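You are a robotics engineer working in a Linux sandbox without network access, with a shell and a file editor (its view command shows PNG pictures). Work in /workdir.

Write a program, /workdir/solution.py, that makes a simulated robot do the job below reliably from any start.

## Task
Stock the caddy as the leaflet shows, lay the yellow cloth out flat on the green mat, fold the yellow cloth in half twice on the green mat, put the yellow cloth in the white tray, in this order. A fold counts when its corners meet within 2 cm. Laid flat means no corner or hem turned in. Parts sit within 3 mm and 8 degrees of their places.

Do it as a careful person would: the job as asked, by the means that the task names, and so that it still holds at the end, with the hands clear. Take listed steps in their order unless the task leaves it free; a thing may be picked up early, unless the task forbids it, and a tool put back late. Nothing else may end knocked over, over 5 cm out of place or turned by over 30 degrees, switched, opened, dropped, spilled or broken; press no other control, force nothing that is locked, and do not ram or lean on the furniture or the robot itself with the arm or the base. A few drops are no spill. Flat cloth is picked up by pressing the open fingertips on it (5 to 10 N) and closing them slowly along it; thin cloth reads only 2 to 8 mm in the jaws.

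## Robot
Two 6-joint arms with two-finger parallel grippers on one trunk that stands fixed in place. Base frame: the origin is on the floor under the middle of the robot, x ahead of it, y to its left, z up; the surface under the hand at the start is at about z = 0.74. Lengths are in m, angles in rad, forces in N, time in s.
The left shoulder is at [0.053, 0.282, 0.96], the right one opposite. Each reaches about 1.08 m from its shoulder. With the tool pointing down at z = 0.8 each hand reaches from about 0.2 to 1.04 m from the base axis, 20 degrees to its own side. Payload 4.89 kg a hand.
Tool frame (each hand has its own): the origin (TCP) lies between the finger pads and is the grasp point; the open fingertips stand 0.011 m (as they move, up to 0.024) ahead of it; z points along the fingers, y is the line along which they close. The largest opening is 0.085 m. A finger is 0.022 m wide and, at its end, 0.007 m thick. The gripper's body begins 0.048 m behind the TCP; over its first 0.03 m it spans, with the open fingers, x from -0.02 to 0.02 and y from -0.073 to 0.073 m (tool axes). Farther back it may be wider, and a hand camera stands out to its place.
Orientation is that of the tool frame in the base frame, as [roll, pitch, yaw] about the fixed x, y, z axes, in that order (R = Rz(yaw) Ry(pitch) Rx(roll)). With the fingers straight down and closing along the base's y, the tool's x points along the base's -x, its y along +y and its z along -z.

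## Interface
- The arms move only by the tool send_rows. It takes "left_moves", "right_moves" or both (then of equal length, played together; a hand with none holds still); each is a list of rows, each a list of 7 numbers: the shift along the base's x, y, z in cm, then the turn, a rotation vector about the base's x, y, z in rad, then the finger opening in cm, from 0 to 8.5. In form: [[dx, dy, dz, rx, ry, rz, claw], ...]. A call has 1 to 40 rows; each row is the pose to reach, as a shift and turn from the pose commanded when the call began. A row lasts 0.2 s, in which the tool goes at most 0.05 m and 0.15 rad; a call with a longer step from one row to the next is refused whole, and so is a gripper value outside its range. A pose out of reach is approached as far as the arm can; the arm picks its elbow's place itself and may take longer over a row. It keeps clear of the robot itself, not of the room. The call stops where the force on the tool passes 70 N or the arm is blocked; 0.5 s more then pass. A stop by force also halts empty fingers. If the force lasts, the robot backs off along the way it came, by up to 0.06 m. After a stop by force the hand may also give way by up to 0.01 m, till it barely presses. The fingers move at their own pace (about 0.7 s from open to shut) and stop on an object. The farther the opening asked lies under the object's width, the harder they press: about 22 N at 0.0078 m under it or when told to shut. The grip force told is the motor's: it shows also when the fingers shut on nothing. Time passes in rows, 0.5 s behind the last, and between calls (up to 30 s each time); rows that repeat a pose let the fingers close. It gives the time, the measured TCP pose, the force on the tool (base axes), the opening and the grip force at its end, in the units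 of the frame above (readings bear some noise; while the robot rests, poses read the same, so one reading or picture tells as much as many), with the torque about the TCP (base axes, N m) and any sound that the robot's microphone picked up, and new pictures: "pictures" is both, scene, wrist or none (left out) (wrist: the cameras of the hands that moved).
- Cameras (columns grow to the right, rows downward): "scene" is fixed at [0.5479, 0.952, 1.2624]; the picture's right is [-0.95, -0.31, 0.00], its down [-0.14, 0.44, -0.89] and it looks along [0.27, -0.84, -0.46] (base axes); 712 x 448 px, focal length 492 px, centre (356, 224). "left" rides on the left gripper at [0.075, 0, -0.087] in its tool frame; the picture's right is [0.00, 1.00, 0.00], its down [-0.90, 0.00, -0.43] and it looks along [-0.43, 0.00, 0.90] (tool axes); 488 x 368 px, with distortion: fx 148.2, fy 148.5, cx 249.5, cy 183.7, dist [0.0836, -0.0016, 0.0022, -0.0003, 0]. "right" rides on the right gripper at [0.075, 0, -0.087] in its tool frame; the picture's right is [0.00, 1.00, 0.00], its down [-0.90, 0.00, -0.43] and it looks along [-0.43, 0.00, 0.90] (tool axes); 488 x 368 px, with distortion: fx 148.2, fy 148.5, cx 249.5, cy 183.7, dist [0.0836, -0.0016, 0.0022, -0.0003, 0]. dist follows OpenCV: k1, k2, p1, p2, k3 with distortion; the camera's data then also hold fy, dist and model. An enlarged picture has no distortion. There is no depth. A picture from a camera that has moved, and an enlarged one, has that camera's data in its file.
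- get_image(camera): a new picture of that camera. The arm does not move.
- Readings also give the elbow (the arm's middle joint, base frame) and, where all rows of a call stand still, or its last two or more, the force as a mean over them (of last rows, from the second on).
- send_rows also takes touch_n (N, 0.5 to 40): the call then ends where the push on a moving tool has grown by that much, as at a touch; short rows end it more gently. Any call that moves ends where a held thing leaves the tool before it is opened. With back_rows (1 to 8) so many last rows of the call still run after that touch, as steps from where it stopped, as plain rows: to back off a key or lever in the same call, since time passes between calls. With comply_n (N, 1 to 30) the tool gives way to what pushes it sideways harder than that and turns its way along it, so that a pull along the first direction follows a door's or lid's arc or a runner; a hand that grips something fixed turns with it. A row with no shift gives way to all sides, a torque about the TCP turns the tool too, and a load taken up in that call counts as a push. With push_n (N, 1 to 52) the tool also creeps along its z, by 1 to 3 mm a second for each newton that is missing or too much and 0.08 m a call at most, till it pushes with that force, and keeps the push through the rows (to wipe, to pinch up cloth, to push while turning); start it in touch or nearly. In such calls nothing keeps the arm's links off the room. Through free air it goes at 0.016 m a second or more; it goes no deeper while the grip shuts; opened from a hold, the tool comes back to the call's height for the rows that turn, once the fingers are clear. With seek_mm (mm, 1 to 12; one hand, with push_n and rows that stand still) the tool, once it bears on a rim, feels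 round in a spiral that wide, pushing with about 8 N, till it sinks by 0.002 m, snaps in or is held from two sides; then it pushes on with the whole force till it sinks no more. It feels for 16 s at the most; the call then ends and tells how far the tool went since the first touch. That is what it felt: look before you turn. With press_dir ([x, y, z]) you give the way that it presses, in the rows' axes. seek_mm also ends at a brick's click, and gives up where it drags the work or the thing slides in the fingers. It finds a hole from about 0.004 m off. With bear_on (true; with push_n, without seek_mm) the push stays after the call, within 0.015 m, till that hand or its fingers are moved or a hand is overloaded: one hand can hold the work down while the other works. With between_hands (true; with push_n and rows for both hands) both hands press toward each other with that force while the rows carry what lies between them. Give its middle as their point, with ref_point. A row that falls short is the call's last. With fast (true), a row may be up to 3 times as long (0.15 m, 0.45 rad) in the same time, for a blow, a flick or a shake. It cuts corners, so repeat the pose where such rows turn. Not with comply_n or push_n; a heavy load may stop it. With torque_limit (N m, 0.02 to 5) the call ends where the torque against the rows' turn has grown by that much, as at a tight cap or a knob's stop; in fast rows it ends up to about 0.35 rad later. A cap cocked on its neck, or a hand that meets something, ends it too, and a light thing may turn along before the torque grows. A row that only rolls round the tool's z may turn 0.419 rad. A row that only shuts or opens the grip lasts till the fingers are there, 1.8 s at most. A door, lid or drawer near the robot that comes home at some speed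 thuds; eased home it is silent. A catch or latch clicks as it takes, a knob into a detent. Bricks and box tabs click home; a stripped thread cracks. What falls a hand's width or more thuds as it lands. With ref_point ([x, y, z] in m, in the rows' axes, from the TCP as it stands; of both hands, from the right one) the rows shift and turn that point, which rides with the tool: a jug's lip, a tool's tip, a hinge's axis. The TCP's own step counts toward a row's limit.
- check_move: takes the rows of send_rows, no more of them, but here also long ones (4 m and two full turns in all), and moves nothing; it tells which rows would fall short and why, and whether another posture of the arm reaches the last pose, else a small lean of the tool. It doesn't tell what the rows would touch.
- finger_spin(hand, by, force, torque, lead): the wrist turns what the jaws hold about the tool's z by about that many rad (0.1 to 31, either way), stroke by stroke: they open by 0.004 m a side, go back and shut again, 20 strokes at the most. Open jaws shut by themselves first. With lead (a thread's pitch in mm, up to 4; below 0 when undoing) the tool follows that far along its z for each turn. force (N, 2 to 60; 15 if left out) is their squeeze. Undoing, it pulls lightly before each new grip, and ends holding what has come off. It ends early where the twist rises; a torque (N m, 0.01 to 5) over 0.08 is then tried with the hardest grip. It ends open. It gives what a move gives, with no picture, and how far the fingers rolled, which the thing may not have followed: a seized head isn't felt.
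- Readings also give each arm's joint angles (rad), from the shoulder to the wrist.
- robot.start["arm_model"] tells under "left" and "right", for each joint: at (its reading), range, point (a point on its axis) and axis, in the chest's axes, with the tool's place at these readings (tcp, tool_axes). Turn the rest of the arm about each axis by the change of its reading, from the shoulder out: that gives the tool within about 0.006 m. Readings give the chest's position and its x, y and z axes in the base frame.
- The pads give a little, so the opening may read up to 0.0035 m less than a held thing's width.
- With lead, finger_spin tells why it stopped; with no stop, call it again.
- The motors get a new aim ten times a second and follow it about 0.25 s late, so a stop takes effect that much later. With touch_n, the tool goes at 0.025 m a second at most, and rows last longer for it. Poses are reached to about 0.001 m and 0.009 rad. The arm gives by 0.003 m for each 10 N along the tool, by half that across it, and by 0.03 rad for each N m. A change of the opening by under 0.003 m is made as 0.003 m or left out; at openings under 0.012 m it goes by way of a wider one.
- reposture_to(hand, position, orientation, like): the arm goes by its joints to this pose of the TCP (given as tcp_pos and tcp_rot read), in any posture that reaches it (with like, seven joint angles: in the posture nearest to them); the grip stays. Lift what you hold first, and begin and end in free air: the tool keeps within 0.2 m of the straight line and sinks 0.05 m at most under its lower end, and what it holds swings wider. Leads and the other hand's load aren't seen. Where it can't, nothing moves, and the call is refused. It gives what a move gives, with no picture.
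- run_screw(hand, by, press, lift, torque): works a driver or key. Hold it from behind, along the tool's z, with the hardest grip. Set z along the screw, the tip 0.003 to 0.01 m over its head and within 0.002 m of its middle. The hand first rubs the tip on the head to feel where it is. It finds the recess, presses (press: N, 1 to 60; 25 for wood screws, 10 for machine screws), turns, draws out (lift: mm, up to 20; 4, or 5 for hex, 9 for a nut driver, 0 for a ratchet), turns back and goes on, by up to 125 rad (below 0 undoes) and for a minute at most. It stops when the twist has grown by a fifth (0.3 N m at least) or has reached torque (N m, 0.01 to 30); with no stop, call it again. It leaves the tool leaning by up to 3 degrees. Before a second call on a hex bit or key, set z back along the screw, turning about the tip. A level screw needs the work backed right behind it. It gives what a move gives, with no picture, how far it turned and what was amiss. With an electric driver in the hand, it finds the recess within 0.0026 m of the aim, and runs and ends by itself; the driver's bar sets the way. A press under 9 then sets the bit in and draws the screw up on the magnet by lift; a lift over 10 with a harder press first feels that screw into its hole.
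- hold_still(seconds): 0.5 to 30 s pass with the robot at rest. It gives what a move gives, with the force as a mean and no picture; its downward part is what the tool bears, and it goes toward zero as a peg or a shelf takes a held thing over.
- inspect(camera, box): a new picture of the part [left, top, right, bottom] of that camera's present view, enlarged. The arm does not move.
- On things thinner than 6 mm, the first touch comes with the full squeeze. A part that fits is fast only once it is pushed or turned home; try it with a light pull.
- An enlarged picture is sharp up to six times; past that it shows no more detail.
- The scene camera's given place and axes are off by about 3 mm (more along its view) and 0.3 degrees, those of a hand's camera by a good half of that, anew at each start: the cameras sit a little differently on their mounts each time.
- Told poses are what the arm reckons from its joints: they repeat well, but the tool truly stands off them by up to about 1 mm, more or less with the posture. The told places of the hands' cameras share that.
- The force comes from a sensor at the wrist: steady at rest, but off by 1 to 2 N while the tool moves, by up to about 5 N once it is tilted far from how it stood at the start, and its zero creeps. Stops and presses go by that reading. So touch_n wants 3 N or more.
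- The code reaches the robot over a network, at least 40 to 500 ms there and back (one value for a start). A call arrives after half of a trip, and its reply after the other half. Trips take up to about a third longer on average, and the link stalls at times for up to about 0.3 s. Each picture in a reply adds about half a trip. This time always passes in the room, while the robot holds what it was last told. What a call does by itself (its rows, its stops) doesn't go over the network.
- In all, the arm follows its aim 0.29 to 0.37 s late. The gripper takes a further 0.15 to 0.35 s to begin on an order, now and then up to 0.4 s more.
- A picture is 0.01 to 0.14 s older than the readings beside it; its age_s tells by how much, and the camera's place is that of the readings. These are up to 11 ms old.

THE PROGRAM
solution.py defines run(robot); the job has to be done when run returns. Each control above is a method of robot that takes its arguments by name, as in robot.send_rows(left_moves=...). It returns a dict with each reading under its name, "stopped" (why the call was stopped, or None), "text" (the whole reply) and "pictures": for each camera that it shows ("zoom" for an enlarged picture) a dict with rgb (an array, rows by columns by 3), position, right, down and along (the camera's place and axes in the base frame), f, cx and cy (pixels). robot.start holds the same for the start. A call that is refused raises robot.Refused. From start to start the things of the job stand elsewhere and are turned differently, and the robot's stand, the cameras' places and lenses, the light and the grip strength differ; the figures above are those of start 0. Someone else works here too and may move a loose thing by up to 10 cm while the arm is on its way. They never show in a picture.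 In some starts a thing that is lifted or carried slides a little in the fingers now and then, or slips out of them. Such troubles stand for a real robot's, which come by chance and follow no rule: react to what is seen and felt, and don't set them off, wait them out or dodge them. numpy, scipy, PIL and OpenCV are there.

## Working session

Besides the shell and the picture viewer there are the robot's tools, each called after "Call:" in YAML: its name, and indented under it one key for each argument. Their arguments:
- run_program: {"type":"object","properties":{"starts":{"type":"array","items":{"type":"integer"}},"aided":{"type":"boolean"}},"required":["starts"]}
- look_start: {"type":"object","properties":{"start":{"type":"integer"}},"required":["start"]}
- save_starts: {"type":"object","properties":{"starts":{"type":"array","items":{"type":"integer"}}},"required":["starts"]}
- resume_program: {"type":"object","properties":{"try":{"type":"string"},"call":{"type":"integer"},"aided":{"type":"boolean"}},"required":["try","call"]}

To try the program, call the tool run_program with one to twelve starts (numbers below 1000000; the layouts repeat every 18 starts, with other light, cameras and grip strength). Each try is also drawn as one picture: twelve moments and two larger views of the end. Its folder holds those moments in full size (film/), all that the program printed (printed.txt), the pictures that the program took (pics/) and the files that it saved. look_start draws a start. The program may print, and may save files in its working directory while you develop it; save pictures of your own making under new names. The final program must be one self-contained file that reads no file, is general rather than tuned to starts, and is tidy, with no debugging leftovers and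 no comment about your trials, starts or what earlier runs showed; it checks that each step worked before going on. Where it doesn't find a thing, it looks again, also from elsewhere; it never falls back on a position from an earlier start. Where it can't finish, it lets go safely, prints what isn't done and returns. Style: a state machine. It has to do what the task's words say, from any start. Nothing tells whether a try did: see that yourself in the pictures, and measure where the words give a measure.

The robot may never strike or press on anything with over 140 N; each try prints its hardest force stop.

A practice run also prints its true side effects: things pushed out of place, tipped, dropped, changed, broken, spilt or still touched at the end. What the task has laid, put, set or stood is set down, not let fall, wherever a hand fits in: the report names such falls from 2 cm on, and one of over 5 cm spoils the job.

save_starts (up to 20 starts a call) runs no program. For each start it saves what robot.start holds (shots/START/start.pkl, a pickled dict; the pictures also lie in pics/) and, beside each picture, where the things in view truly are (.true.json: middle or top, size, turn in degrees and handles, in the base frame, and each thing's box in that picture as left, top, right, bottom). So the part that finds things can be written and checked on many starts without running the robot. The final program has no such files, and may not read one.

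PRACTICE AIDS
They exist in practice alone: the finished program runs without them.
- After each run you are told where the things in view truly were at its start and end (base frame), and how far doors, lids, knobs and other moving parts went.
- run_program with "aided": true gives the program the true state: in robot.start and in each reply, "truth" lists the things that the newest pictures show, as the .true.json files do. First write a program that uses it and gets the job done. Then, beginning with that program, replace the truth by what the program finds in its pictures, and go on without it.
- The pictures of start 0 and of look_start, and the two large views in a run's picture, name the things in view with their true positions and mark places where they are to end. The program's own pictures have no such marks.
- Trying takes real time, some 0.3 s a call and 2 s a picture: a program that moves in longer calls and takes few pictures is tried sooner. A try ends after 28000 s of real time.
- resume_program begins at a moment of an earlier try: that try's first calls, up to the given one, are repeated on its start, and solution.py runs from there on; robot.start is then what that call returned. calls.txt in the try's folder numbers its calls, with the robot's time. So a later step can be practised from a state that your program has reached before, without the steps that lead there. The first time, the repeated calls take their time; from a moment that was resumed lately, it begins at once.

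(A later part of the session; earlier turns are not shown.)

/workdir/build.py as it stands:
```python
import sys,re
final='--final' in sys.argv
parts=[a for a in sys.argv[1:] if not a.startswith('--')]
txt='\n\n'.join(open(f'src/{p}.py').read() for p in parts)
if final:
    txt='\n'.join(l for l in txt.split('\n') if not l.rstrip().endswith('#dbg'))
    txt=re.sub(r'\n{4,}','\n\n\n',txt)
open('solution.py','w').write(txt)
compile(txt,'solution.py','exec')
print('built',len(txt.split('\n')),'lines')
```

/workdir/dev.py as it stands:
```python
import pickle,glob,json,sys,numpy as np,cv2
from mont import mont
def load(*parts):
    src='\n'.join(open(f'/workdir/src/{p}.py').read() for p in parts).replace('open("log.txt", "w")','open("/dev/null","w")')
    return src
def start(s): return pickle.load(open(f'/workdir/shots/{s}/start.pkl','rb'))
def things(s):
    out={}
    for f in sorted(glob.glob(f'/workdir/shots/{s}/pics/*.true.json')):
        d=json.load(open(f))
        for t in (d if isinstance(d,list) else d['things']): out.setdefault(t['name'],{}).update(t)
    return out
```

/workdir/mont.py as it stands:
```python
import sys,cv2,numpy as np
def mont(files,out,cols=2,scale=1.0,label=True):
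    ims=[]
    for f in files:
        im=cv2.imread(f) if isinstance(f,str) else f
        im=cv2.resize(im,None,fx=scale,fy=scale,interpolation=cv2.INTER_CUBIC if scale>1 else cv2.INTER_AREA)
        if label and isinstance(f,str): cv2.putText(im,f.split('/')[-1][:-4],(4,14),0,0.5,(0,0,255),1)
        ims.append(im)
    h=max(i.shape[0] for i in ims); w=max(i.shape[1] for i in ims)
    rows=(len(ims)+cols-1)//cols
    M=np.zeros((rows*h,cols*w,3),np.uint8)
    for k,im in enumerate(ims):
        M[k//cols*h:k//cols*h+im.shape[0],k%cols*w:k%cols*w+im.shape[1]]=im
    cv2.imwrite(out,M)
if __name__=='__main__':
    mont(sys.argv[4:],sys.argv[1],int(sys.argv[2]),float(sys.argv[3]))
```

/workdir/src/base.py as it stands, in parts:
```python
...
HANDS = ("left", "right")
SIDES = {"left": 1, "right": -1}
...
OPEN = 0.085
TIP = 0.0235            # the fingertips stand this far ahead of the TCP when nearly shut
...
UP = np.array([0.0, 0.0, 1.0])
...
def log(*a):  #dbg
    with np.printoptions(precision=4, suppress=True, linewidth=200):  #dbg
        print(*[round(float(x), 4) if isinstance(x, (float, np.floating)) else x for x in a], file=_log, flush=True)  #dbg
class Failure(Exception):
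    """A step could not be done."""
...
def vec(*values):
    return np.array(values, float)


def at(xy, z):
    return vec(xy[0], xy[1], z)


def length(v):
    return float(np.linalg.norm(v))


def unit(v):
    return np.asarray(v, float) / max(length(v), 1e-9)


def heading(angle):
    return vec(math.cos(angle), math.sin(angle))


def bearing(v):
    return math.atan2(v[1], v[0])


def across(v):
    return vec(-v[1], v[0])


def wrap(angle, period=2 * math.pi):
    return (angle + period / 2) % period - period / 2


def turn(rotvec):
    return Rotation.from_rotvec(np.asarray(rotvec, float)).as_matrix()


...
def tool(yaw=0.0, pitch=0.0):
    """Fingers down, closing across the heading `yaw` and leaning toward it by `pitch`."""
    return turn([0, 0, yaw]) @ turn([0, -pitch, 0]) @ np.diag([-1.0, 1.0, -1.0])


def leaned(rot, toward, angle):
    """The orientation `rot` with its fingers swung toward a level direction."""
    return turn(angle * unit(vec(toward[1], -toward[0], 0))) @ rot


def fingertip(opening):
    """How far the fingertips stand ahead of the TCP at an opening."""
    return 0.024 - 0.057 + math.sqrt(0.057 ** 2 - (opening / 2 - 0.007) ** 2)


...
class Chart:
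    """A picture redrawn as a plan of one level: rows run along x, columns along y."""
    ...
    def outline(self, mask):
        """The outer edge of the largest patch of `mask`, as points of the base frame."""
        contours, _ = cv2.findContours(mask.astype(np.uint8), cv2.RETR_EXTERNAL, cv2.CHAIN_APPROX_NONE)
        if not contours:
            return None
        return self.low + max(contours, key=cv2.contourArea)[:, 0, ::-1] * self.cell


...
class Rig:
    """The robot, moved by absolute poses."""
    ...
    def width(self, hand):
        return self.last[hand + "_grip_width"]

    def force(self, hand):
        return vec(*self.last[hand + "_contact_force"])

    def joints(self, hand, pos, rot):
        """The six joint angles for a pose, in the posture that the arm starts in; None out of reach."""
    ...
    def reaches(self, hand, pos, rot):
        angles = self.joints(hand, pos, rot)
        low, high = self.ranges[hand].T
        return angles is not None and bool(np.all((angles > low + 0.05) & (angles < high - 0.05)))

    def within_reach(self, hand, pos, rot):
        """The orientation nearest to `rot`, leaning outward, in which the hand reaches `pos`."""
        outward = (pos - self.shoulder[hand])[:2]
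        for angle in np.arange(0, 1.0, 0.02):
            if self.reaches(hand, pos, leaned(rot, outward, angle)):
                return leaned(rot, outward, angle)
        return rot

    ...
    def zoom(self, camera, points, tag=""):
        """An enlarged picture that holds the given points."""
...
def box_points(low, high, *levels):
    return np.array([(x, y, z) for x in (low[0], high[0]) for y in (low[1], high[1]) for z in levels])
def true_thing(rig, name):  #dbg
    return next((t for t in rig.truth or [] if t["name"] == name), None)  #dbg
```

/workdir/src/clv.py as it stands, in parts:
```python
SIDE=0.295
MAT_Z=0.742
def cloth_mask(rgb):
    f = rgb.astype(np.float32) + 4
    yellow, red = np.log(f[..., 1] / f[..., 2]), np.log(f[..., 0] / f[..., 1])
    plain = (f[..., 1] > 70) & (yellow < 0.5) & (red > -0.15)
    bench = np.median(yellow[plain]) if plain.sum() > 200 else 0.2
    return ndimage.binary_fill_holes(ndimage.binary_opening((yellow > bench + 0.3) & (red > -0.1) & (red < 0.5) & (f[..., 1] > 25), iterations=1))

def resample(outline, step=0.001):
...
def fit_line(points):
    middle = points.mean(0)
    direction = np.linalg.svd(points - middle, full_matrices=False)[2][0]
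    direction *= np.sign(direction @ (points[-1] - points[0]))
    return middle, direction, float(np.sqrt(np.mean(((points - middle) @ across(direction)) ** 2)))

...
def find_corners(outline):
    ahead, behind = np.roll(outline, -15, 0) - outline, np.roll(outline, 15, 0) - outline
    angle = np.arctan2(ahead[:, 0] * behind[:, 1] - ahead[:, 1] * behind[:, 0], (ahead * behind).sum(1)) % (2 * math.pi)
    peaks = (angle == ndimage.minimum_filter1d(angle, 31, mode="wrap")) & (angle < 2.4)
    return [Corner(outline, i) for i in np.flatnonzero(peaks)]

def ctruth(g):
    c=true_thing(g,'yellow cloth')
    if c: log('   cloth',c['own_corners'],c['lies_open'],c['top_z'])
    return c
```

View /workdir/tmp/m.png

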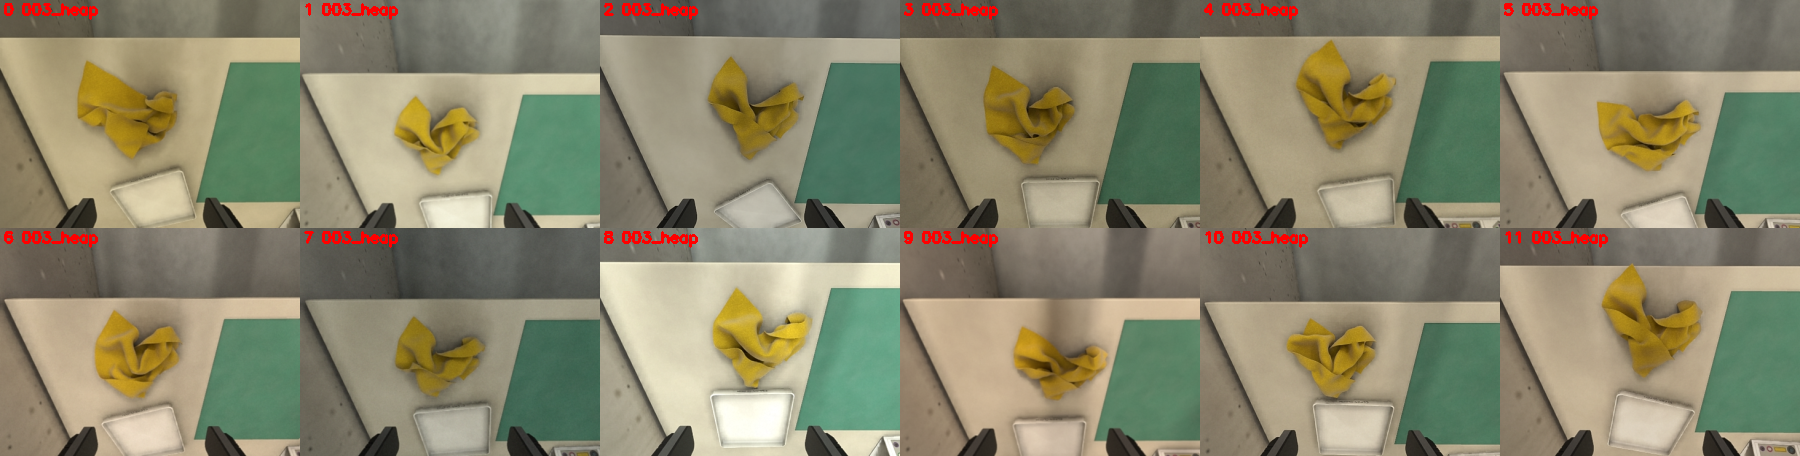

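```bash
cd /workdir
cat > src/cl5.py <<'EOF'
OVERHANG = 0.025
OTHER = {"left": "right", "right": "left"}
QUARTER = math.pi / 2


def straight_run(outline, index, way):
    """How far the outline runs straight from a corner, in mm."""
    count = 30
    while count < 300 and fit_line(outline[(index + way * np.arange(5, count + 5)) % len(outline)])[2] < 0.0015:
        count += 5
    return count


class Cloth:
    def __init__(self, rig, mat, edge):
        self.rig, self.mat, self.edge = rig, mat, edge
        self.yaw = {h: 0.0 for h in HANDS}
        self.span = 0.0

    def tip(self, hand):
        return self.rig.pos(hand) + TIP * self.rig.rot(hand)[:, 2]

    def by_tip(self, hand, tip, rot, opening=None):
        outward = (tip - self.rig.shoulder[hand])[:2]
        for angle in np.arange(0, 1.0, 0.02):
            tilted = leaned(rot, outward, angle)
            if self.rig.reaches(hand, tip - TIP * tilted[:, 2], tilted):
                return tip - TIP * tilted[:, 2], tilted, opening
        log('UNREACHED', hand, tip, rot[:, 2], self.rig.joints(hand, tip - TIP * rot[:, 2], rot))
        return tip - TIP * rot[:, 2], rot, opening

    def go(self, **ways):
        options = {k: ways.pop(k) for k in list(ways) if k not in HANDS}
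        stop = self.rig.move(**{h: [self.by_tip(h, *w) for w in way] for h, way in ways.items()}, **options)
        if stop:
            raise Failure(stop)

    def park(self, hand):
        return vec(0.55, SIDES[hand] * 0.33, 1.0), tool(), OPEN

    def look(self, hand, low, high, tag, tip, pitch=0.2):
        self.go(**{hand: [(tip, tool(0, pitch), OPEN)]})
        chart = Chart(self.rig.zoom(hand, box_points(low, high, MAT_Z), tag), low, high, 0.743)
        self.truth = ctruth(self.rig)
        return resample(chart.outline(cloth_mask(chart.rgb)))

    def close(self, hand, tag):
        t = self.tip(hand)
        self.rig.zoom(hand, box_points(t[:2] - 0.04, t[:2] + 0.04, t[2] - 0.03, t[2] + 0.03), tag); ctruth(self.rig)

    def side(self, tag):
        t = (self.tip('left') + self.tip('right')) / 2
        self.rig.zoom('scene', box_points((t[0] - 0.2, self.mat[1] - 0.2), (t[0] + 0.2, self.mat[1] + 0.2), 0.72, t[2] + 0.03), tag); ctruth(self.rig)

    def slide(self, shift, force, opening=0.02, pitch=0.0, **spots):
        rig = self.rig
        self.go(**{h: [(at(p, 0.80), tool(0, pitch), opening), (at(p, 0.75), tool(0, pitch))] for h, p in spots.items()})
        press = dict(push_n=force, press_dir=[0, 0, -1])
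        rig.move(**{h: [(None, None, None)] * 5 + [(rig.pos(h) + at(shift, 0), None, None)] for h in spots}, step=0.008, hold=1, **press)
        rig.move(**{h: [(rig.pos(h) + 0.05 * UP, None, None)] for h in spots})

    def take_overhang(self, hand, y, yaw):
        rig = self.rig
        lean = 1.1
        ahead, above = vec(math.sin(lean), 0, -math.cos(lean)), vec(math.cos(lean), 0, math.sin(lean))
        def move(*marks, **options):
            way = [(vec(self.edge - gap, y, z) + above * opening / 2 - ahead * fingertip(opening), leaned(tool(yaw), (1, 0), lean), opening) for gap, z, opening in marks]
            if rig.move(**{hand: way}, **options): raise Failure('stopped')
        self.go(**{hand: [(vec(self.edge - 0.06, y, 0.82), leaned(tool(yaw), (1, 0), 0.7), 0.06)]})
        move((0.05, 0.75, 0.06), (0.045, 0.705, 0.06), (0.007, 0.705, 0.06))
        move((0.007, 0.740, 0.055), step=0.012, hold=1)
        move((0.007, 0.741, 0.03), (0.007, 0.741, 0.012), (0.007, 0.741, 0.0), hold=2)
        self.close(hand, 'grip')
        move((0.003, 0.78, 0.0))
        self.yaw[hand] = yaw
        log('EDGE', hand, rig.width(hand))
        if rig.width(hand) < 0.0008: raise Failure('missed edge')

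    def pinch(self, opening=0.048, force=8, tilt=0.0, **spots):
        rig = self.rig
        poses = {}
        for h, (point, yaw) in spots.items():
            sign = np.sign(heading(yaw) @ (point - rig.shoulder[h][:2])) if not tilt else 1
            for pitch in np.arange(tilt, 0.7, 0.03):
                rot = tool(yaw, sign * pitch)
                pos = at(point + sign * heading(yaw) * min(0.006, 0.04 * pitch), MAT_Z + 0.001 + 0.011 * math.sin(pitch)) - TIP * rot[:, 2]
                if rig.reaches(h, pos + 0.03 * UP, rot): break
            else: raise Failure('out of reach')
            poses[h] = pos, rot
            self.yaw[h] = yaw
        rig.move(**{h: [(p + 0.07 * UP, rig.within_reach(h, p + 0.07 * UP, r), opening), (p + 0.03 * UP, r, None), (p + 0.008 * UP, r, None)] for h, (p, r) in poses.items()})
        press = dict(push_n=force, press_dir=[0, 0, -1])
        def go(ws, **k): rig.move(**{h: [(None, None, w) for w in ws] for h in poses}, **press, **k)
        go([opening] * 5)
        for f in (0.6, 0.3, 0): go([opening * f] * 2, grip_step=0.009)
        self.go(**{h: [(self.tip(h) + 0.025 * UP, rig.rot(h))] for h in poses}, step=0.013)
        log('PINCH', {h: rig.width(h) for h in poses})
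        if any(rig.width(h) < 0.0008 for h in poses): raise Failure('missed pinch')

    def pair(self, *marks, turned=0.0, inward=0.35, **options):
        """Carries both hands; each mark is (middle, height over the mat, lean)."""
        spin = turn(turned * UP)
        self.go(**{h: [(at(middle, MAT_Z + z) + spin @ vec(0, s * self.span / 2, 0),
                        spin @ leaned(leaned(tool(self.yaw[h]), (0, -s), inward), (1, 0), lean)) for middle, z, lean in marks]
                   for h, s in SIDES.items()}, **options)

    def stretch(self, mark, limit, pull=1.5, **pose):
        rig = self.rig
        def tension():
            self.pair(mark, hold=2, **pose)
            return (rig.force('right') - rig.force('left')) @ unit(self.tip('left') - self.tip('right')) / 2
        slack = tension()
        while self.span < limit:
            self.span += 0.007
            now = tension() - slack; log('pull', self.span, now)
            if now > pull: break

    def release(self, hands, opening=0.02):
        rig = self.rig
        rig.move(**{h: [(None, None, opening)] for h in hands}, hold=1)
        self.go(**{h: [(self.tip(h) - 0.035 * rig.rot(h)[:, 2] * vec(1, 1, 0.5) + lift * UP, rig.rot(h)) for lift in (0, 0.07)] for h in hands})

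    def pinch_hem(self, low, high):
        middle = (vec(*low) + vec(*high)) / 2
        o = self.look('right', low, high, 'heap', at(middle - vec(0.05, 0), 1.0))
        cs = find_corners(o); log(cs)
        c = min(cs, key=lambda c: c.flaw)
        runs = {way: straight_run(o, c.index, way) for way in (1, -1)}
        way = max(runs, key=runs.get)
        d = int(np.clip(runs[way] - 15, 58, 80))
        point, along, _ = fit_line(o[(c.index + way * np.arange(d - 24, d + 25)) % len(o)])
        log('HEM', runs, d)
        self.pinch(right=(point + way * across(along) * 0.013, wrap(bearing(along) - QUARTER, math.pi)))

    def draw_to_edge(self, holder, y, tag):
        """Pulls the cloth until its trailing corner just overhangs the table's edge."""
        hand, rig = OTHER[holder], self.rig
        for _ in range(5):
            o = self.look(hand, (self.edge - 0.15, y - 0.2), (self.edge + 0.25, y + 0.2), tag, vec(self.edge - 0.09, y + SIDES[hand] * 0.02, 0.87), 0.35)
            tip = o[o[:, 0].argmin()]
            excess = self.edge - tip[0] - OVERHANG
            log('overhang', self.edge - tip[0])
            if excess < 0.007: break
            way = unit(self.tip(holder)[:2] - tip)
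            self.go(**{holder: [(self.tip(holder) + at(way * excess / max(way[0], 0.6), 0), rig.rot(holder))]}, step=0.02)
        c = min(find_corners(o), key=lambda c: length(c.tip - tip))
        log('CORNER', c, 'dist', length(c.tip - self.tip(holder)[:2]))
        if excess < -0.011: raise Failure('no overhang')
        c.middle = (o[o[:, 0] < self.edge - 0.006, 1].mean() + tip[1]) / 2
        c.outline = o
        return c

    def first_corner(self):
        y, way = self.mat[1] + 0.03, heading(-0.35)
        spot = vec(self.edge - 0.03, y)
        self.go(right=[(self.tip('right') + 0.3 * UP, tool(self.yaw['right']))])
        best = None
        for attempt, yaw in enumerate((QUARTER, 0.4, -0.7)):
            rot = tool(yaw)
            self.go(right=[(at(spot + 0.06 * way, 1.16), rot), (at(spot, 1.16), rot)], hold=2)
            self.side('hangP')
            self.go(right=[(at(spot, 1.0), rot), (at(spot + 0.2 * way, 0.79), rot), (at(spot + 0.28 * way, 0.77), rot)], step=0.035)
            c = self.draw_to_edge('right', y, 'trailC')
            if abs(c.angle - QUARTER) < 0.4 and c.blunt < 0.005: break
            self.go(left=[self.park('left')], right=[(at(spot + 0.1 * way, 1.12), rot)])
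        self.yaw['right'] = yaw
        line = unit(self.tip('right')[:2] - c.tip)
        opening = [math.atan2(hem @ across(line), hem @ line) for hem in c.hems]
        self.far_wing = max(opening) > -min(opening)
        log('WINGS', opening, self.far_wing)
        self.take_overhang('left', c.middle, QUARTER)

    def second_corner(self):
        left, right = self.tip('left'), self.tip('right')
        self.span = length((left - right)[:2]) - 0.02
        turned = bearing(left - right) - QUARTER
        turned = wrap(turned)
        self.yaw = {'left': 0.0, 'right': wrap(self.yaw['right'] - turned, math.pi)}
        middle = vec(self.edge + 0.08, self.mat[1] - 0.05)
        self.pair(((left + right)[:2] / 2, 0.1, 0), turned=turned, inward=0.3)
        self.pair((middle, 0.29, 0), turned=turned / 2)
        self.stretch((middle, 0.29, 0), 0.40)
        self.side('hangCP')
        depth = SIDE ** 2 / (self.span + 0.035)
        def mark(x, z, lean=0): return vec(self.edge + x, middle[1]), z, lean
        self.pair(mark(-0.03, 0.29), mark(-0.03, depth - 0.07), mark(depth - 0.10, 0.035, -0.2), mark(depth - 0.06, 0.02, -0.3), step=0.035)
        y = self.tip('left')[1] - math.sqrt(SIDE ** 2 - depth ** 2)
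        self.release(['right'], 0.03)
        c = self.draw_to_edge('left', y, 'trailD')
        self.take_overhang('right', c.middle, QUARTER)
        self.yaw['left'] = -QUARTER if self.far_wing else QUARTER

    def lay_out(self):
        rig, mat = self.rig, self.mat
        left, right = self.tip('left'), self.tip('right')
        self.span = min(length((left - right)[:2]), 0.26) - 0.02
        turned = wrap(bearing(left - right) - QUARTER)
        self.go(left=[(left + 0.07 * UP, tool(self.yaw['left'] * 0.4))], right=[(right + vec(0.03, 0, 0.06), leaned(tool(QUARTER), (1, 0), 0.6))])
        self.pair((vec(self.edge + 0.12, mat[1]), 0.2, 0), turned=turned / 2)
        self.stretch((vec(mat[0] - 0.04, mat[1]), 0.33, 0), 0.29)
        self.side('hangCD')
        def mark(x, z, lean): return mat + vec(x, 0), z, lean
        self.pair(mark(0.18, 0.30, 0.35), hold=2)
        self.pair(mark(0.17, 0.275, 0.35), mark(0.02, 0.13, 0.55), mark(-0.09, 0.03, 0.8), mark(-0.137, 0.012, 0.9), step=0.035)
        self.release(HANDS)

    def survey(self, tag):
        mat = self.mat
        self.go(left=[self.park('left')], right=[(vec(mat[0] - 0.11, mat[1] - 0.04, 0.98), tool(0, 0.2), OPEN)])
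        o = self.look('right', (self.edge - 0.05, mat[1] - 0.23), mat + 0.22, tag, vec(mat[0] - 0.11, mat[1] - 0.04, 0.98))
        (cx, cy), (w, h), angle = cv2.minAreaRect((o * 1000).astype(np.float32))
        box = cv2.boxPoints(((cx, cy), (w, h), angle)) / 1000
        area = cv2.contourArea((o * 1000).astype(np.float32))
        log(tag.upper(), 'size', round(w), round(h), 'fill', area / w / h, 'gaps', [round(1000 * np.linalg.norm(o - p, axis=1).min()) for p in box])
        m = box.mean(0)
        return o, {k: max(box, key=lambda p: (p - m) @ vec(*k)).astype(float) for k in ((1, 1), (1, -1), (-1, 1), (-1, -1))}, area / 1e6

    def spine_spots(self, q, yaws):
        middles = {h: (q[1, s] + q[-1, s]) / 2 for h, s in SIDES.items()}
        axis = unit(middles['left'] - middles['right'])
        turned = bearing(axis) - QUARTER
        return {h: (middles[h] - s * axis * 0.013, yaws[h] + turned) for h, s in SIDES.items()}

    def first_fold(self, q):
        mat = self.mat
        self.pinch(**self.spine_spots(q, {'left': -QUARTER, 'right': -QUARTER}))
        self.yaw = {'left': -QUARTER, 'right': -QUARTER}
        left, right = self.tip('left'), self.tip('right')
        self.span = length((left - right)[:2]) - 0.005
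        self.stretch(((left + right)[:2] / 2 - vec(0.02, 0), 0.18, 0), 0.285, inward=0)
        def mark(y, z, lean): return mat + vec(-0.025, y), z, lean
        self.pair(mark(0.0, 0.18, 0), turned=QUARTER / 2, inward=0)
        self.pair(mark(0.10, 0.17, 0.2), turned=QUARTER, inward=0, hold=2)
        self.side('hangF1')
        self.pair(mark(0.09, 0.125, 0.3), mark(-0.01, 0.035, 0.65), mark(-0.05, 0.016, 0.8), turned=QUARTER, inward=0, step=0.025)
        self.release(HANDS)

    def second_fold(self, q, variant):
        mat = self.mat
        spots = self.spine_spots(q, {'left': -QUARTER, 'right': QUARTER})
        def mark(x, z, lean): return mat + vec(x, 0), z, lean
        marks = [mark(0.05, 0.125, 0.3), mark(-0.05, 0.04, 0.65), mark(-0.09, 0.02, 0.8)]
        if variant == 'two':
            self.pinch(tilt=0.15, **spots)
            self.yaw = {'left': -QUARTER, 'right': QUARTER}
            left, right = self.tip('left'), self.tip('right')
            self.span = length((left - right)[:2])
            self.pair(((left + right)[:2] / 2, 0.18, 0), mark(0.06, 0.17, 0.2), inward=0.15, hold=2)
            self.side('hangF2')
            self.pair(*marks, inward=0.15, step=0.025)
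            self.release(HANDS)
        else:
            share = {'centre': 0.5, 'spine': 0.15}[variant]
            self.pinch(right=(spots['right'][0] + share * (spots['left'][0] - spots['right'][0]), spots['right'][1]))
            def way(ms): return [(at(p, MAT_Z + z), leaned(tool(QUARTER), (1, 0), lean)) for p, z, lean in ms]
            self.go(right=way([(self.tip('right')[:2], 0.19, 0), mark(0.06, 0.18, 0.2)]), hold=2)
            self.side('hangF2')
            self.go(right=way(marks), step=0.025)
            self.release(['right'])
EOF
cat > src/exp8.py <<'EOF'
def gaps(w,tag):
    c=np.array(w.truth['own_corners']); d=sorted(round(1000*length(c[i]-c[j])) for i in range(4) for j in range(i))
    log('RES',tag,d,w.truth['lies_open']); return d
def run(robot):
    g=Rig(robot)
    key=round(robot.start['right_tcp_pos'][0],4),round(robot.start['right_tcp_pos'][1],4)
    n=KEYS.index(key) if key in KEYS else 0
    g.move(right=[(vec(0.68,-0.2,1.03),tool(0,0.2),OPEN)],left=[(vec(0.55,0.34,1.03),tool(),OPEN)],pictures='wrist'); g.truth=g.last['truth']
    mat=vec(*true_thing(g,'green mat')['top'])[:2]
    w=Cloth(g,mat,mat[0]-0.226)
    try:
        w.pinch_hem((0.55,mat[1]-0.55),(0.98,mat[1]-0.12))
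        w.first_corner()
        w.second_corner()
        w.lay_out()
        o,q,area=w.survey('lay1'); gaps(w,'lay')
        if area<0.075: return
        w.first_fold(q)
        o,q,area=w.survey('fold1'); gaps(w,'fold1')
        v=['two','centre','spine'][n%3]
        w.second_fold(q,v)
        o,q,area=w.survey('fold2'); gaps(w,'fold2 '+v)
    except Exception as e:
        import traceback; log(traceback.format_exc()); print(repr(e)[:200])
EOF
python3 build.py base clv cl5 keys exp8
cat > t4.py <<'EOF'
from dev import *
exec(load('base','clv','cl5'))
class R: pass
r=R(); r.start=start(0); g=Rig(r)
for h in HANDS:
  for yaw in (-QUARTER,QUARTER):
    for y in (-0.15,-0.05,0.05,0.12):
        rot=leaned(tool(yaw),(1,0),1.1); p=vec(0.594-0.05,y,0.72)-0.02*rot[:,2]
        print(h,round(yaw,1),y,g.reaches(h,p,rot),g.joints(h,p,rot).round(2))
EOF
python3 t4.py
```

```text
built 603 lines
left -1.6 -0.15 True [-0.94  1.17  1.57  3.61  2.37  1.02]
left -1.6 -0.05 True [-0.83  1.12  1.83  3.88  2.29  1.11]
left -1.6 0.05 True [-0.67  1.12  2.05  4.16  2.16  1.23]
left -1.6 0.12 True [-0.53  1.14  2.18  4.36  2.03  1.31]
left 1.6 -0.15 True [-0.94  1.17  1.57  3.61  2.37 -2.13]
left 1.6 -0.05 True [-0.83  1.12  1.83  3.88  2.29 -2.03]
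left 1.6 0.05 True [-0.67  1.12  2.05  4.16  2.16 -1.92]
left 1.6 0.12 True [-0.53  1.14  2.18  4.36  2.03 -1.83]
right -1.6 -0.15 True [0.45 1.15 2.23 4.44 1.97 1.79]
right -1.6 -0.05 True [0.67 1.12 2.05 4.16 2.16 1.92]
right -1.6 0.05 True [0.83 1.12 1.83 3.88 2.29 2.03]
right -1.6 0.12 True [0.91 1.15 1.66 3.69 2.35 2.1 ]
right 1.6 -0.15 True [ 0.45  1.15  2.23  4.44  1.97 -1.35]
right 1.6 -0.05 True [ 0.67  1.12  2.05  4.16  2.16 -1.23]
right 1.6 0.05 True [ 0.83  1.12  1.83  3.88  2.29 -1.11]
right 1.6 0.12 True [ 0.91  1.15  1.66  3.69  2.35 -1.04]
```

```bash
cd /workdir && python3 - <<'EOF'
s=open('src/cl5.py').read()
s=s.replace("self.pair(mark(0.10, 0.17, 0.2), turned","self.pair(mark(0.13, 0.17, 0.2), turned").replace("mark(0.09, 0.125, 0.3), mark(-0.01, 0.035, 0.65), mark(-0.05, 0.016, 0.8)","mark(0.12, 0.125, 0.3), mark(0.02, 0.035, 0.6), mark(-0.02, 0.016, 0.7)")
open('src/cl5.py','w').write(s)
EOF
python3 build.py base clv cl5 keys exp8
```

```text
built 603 lines
```

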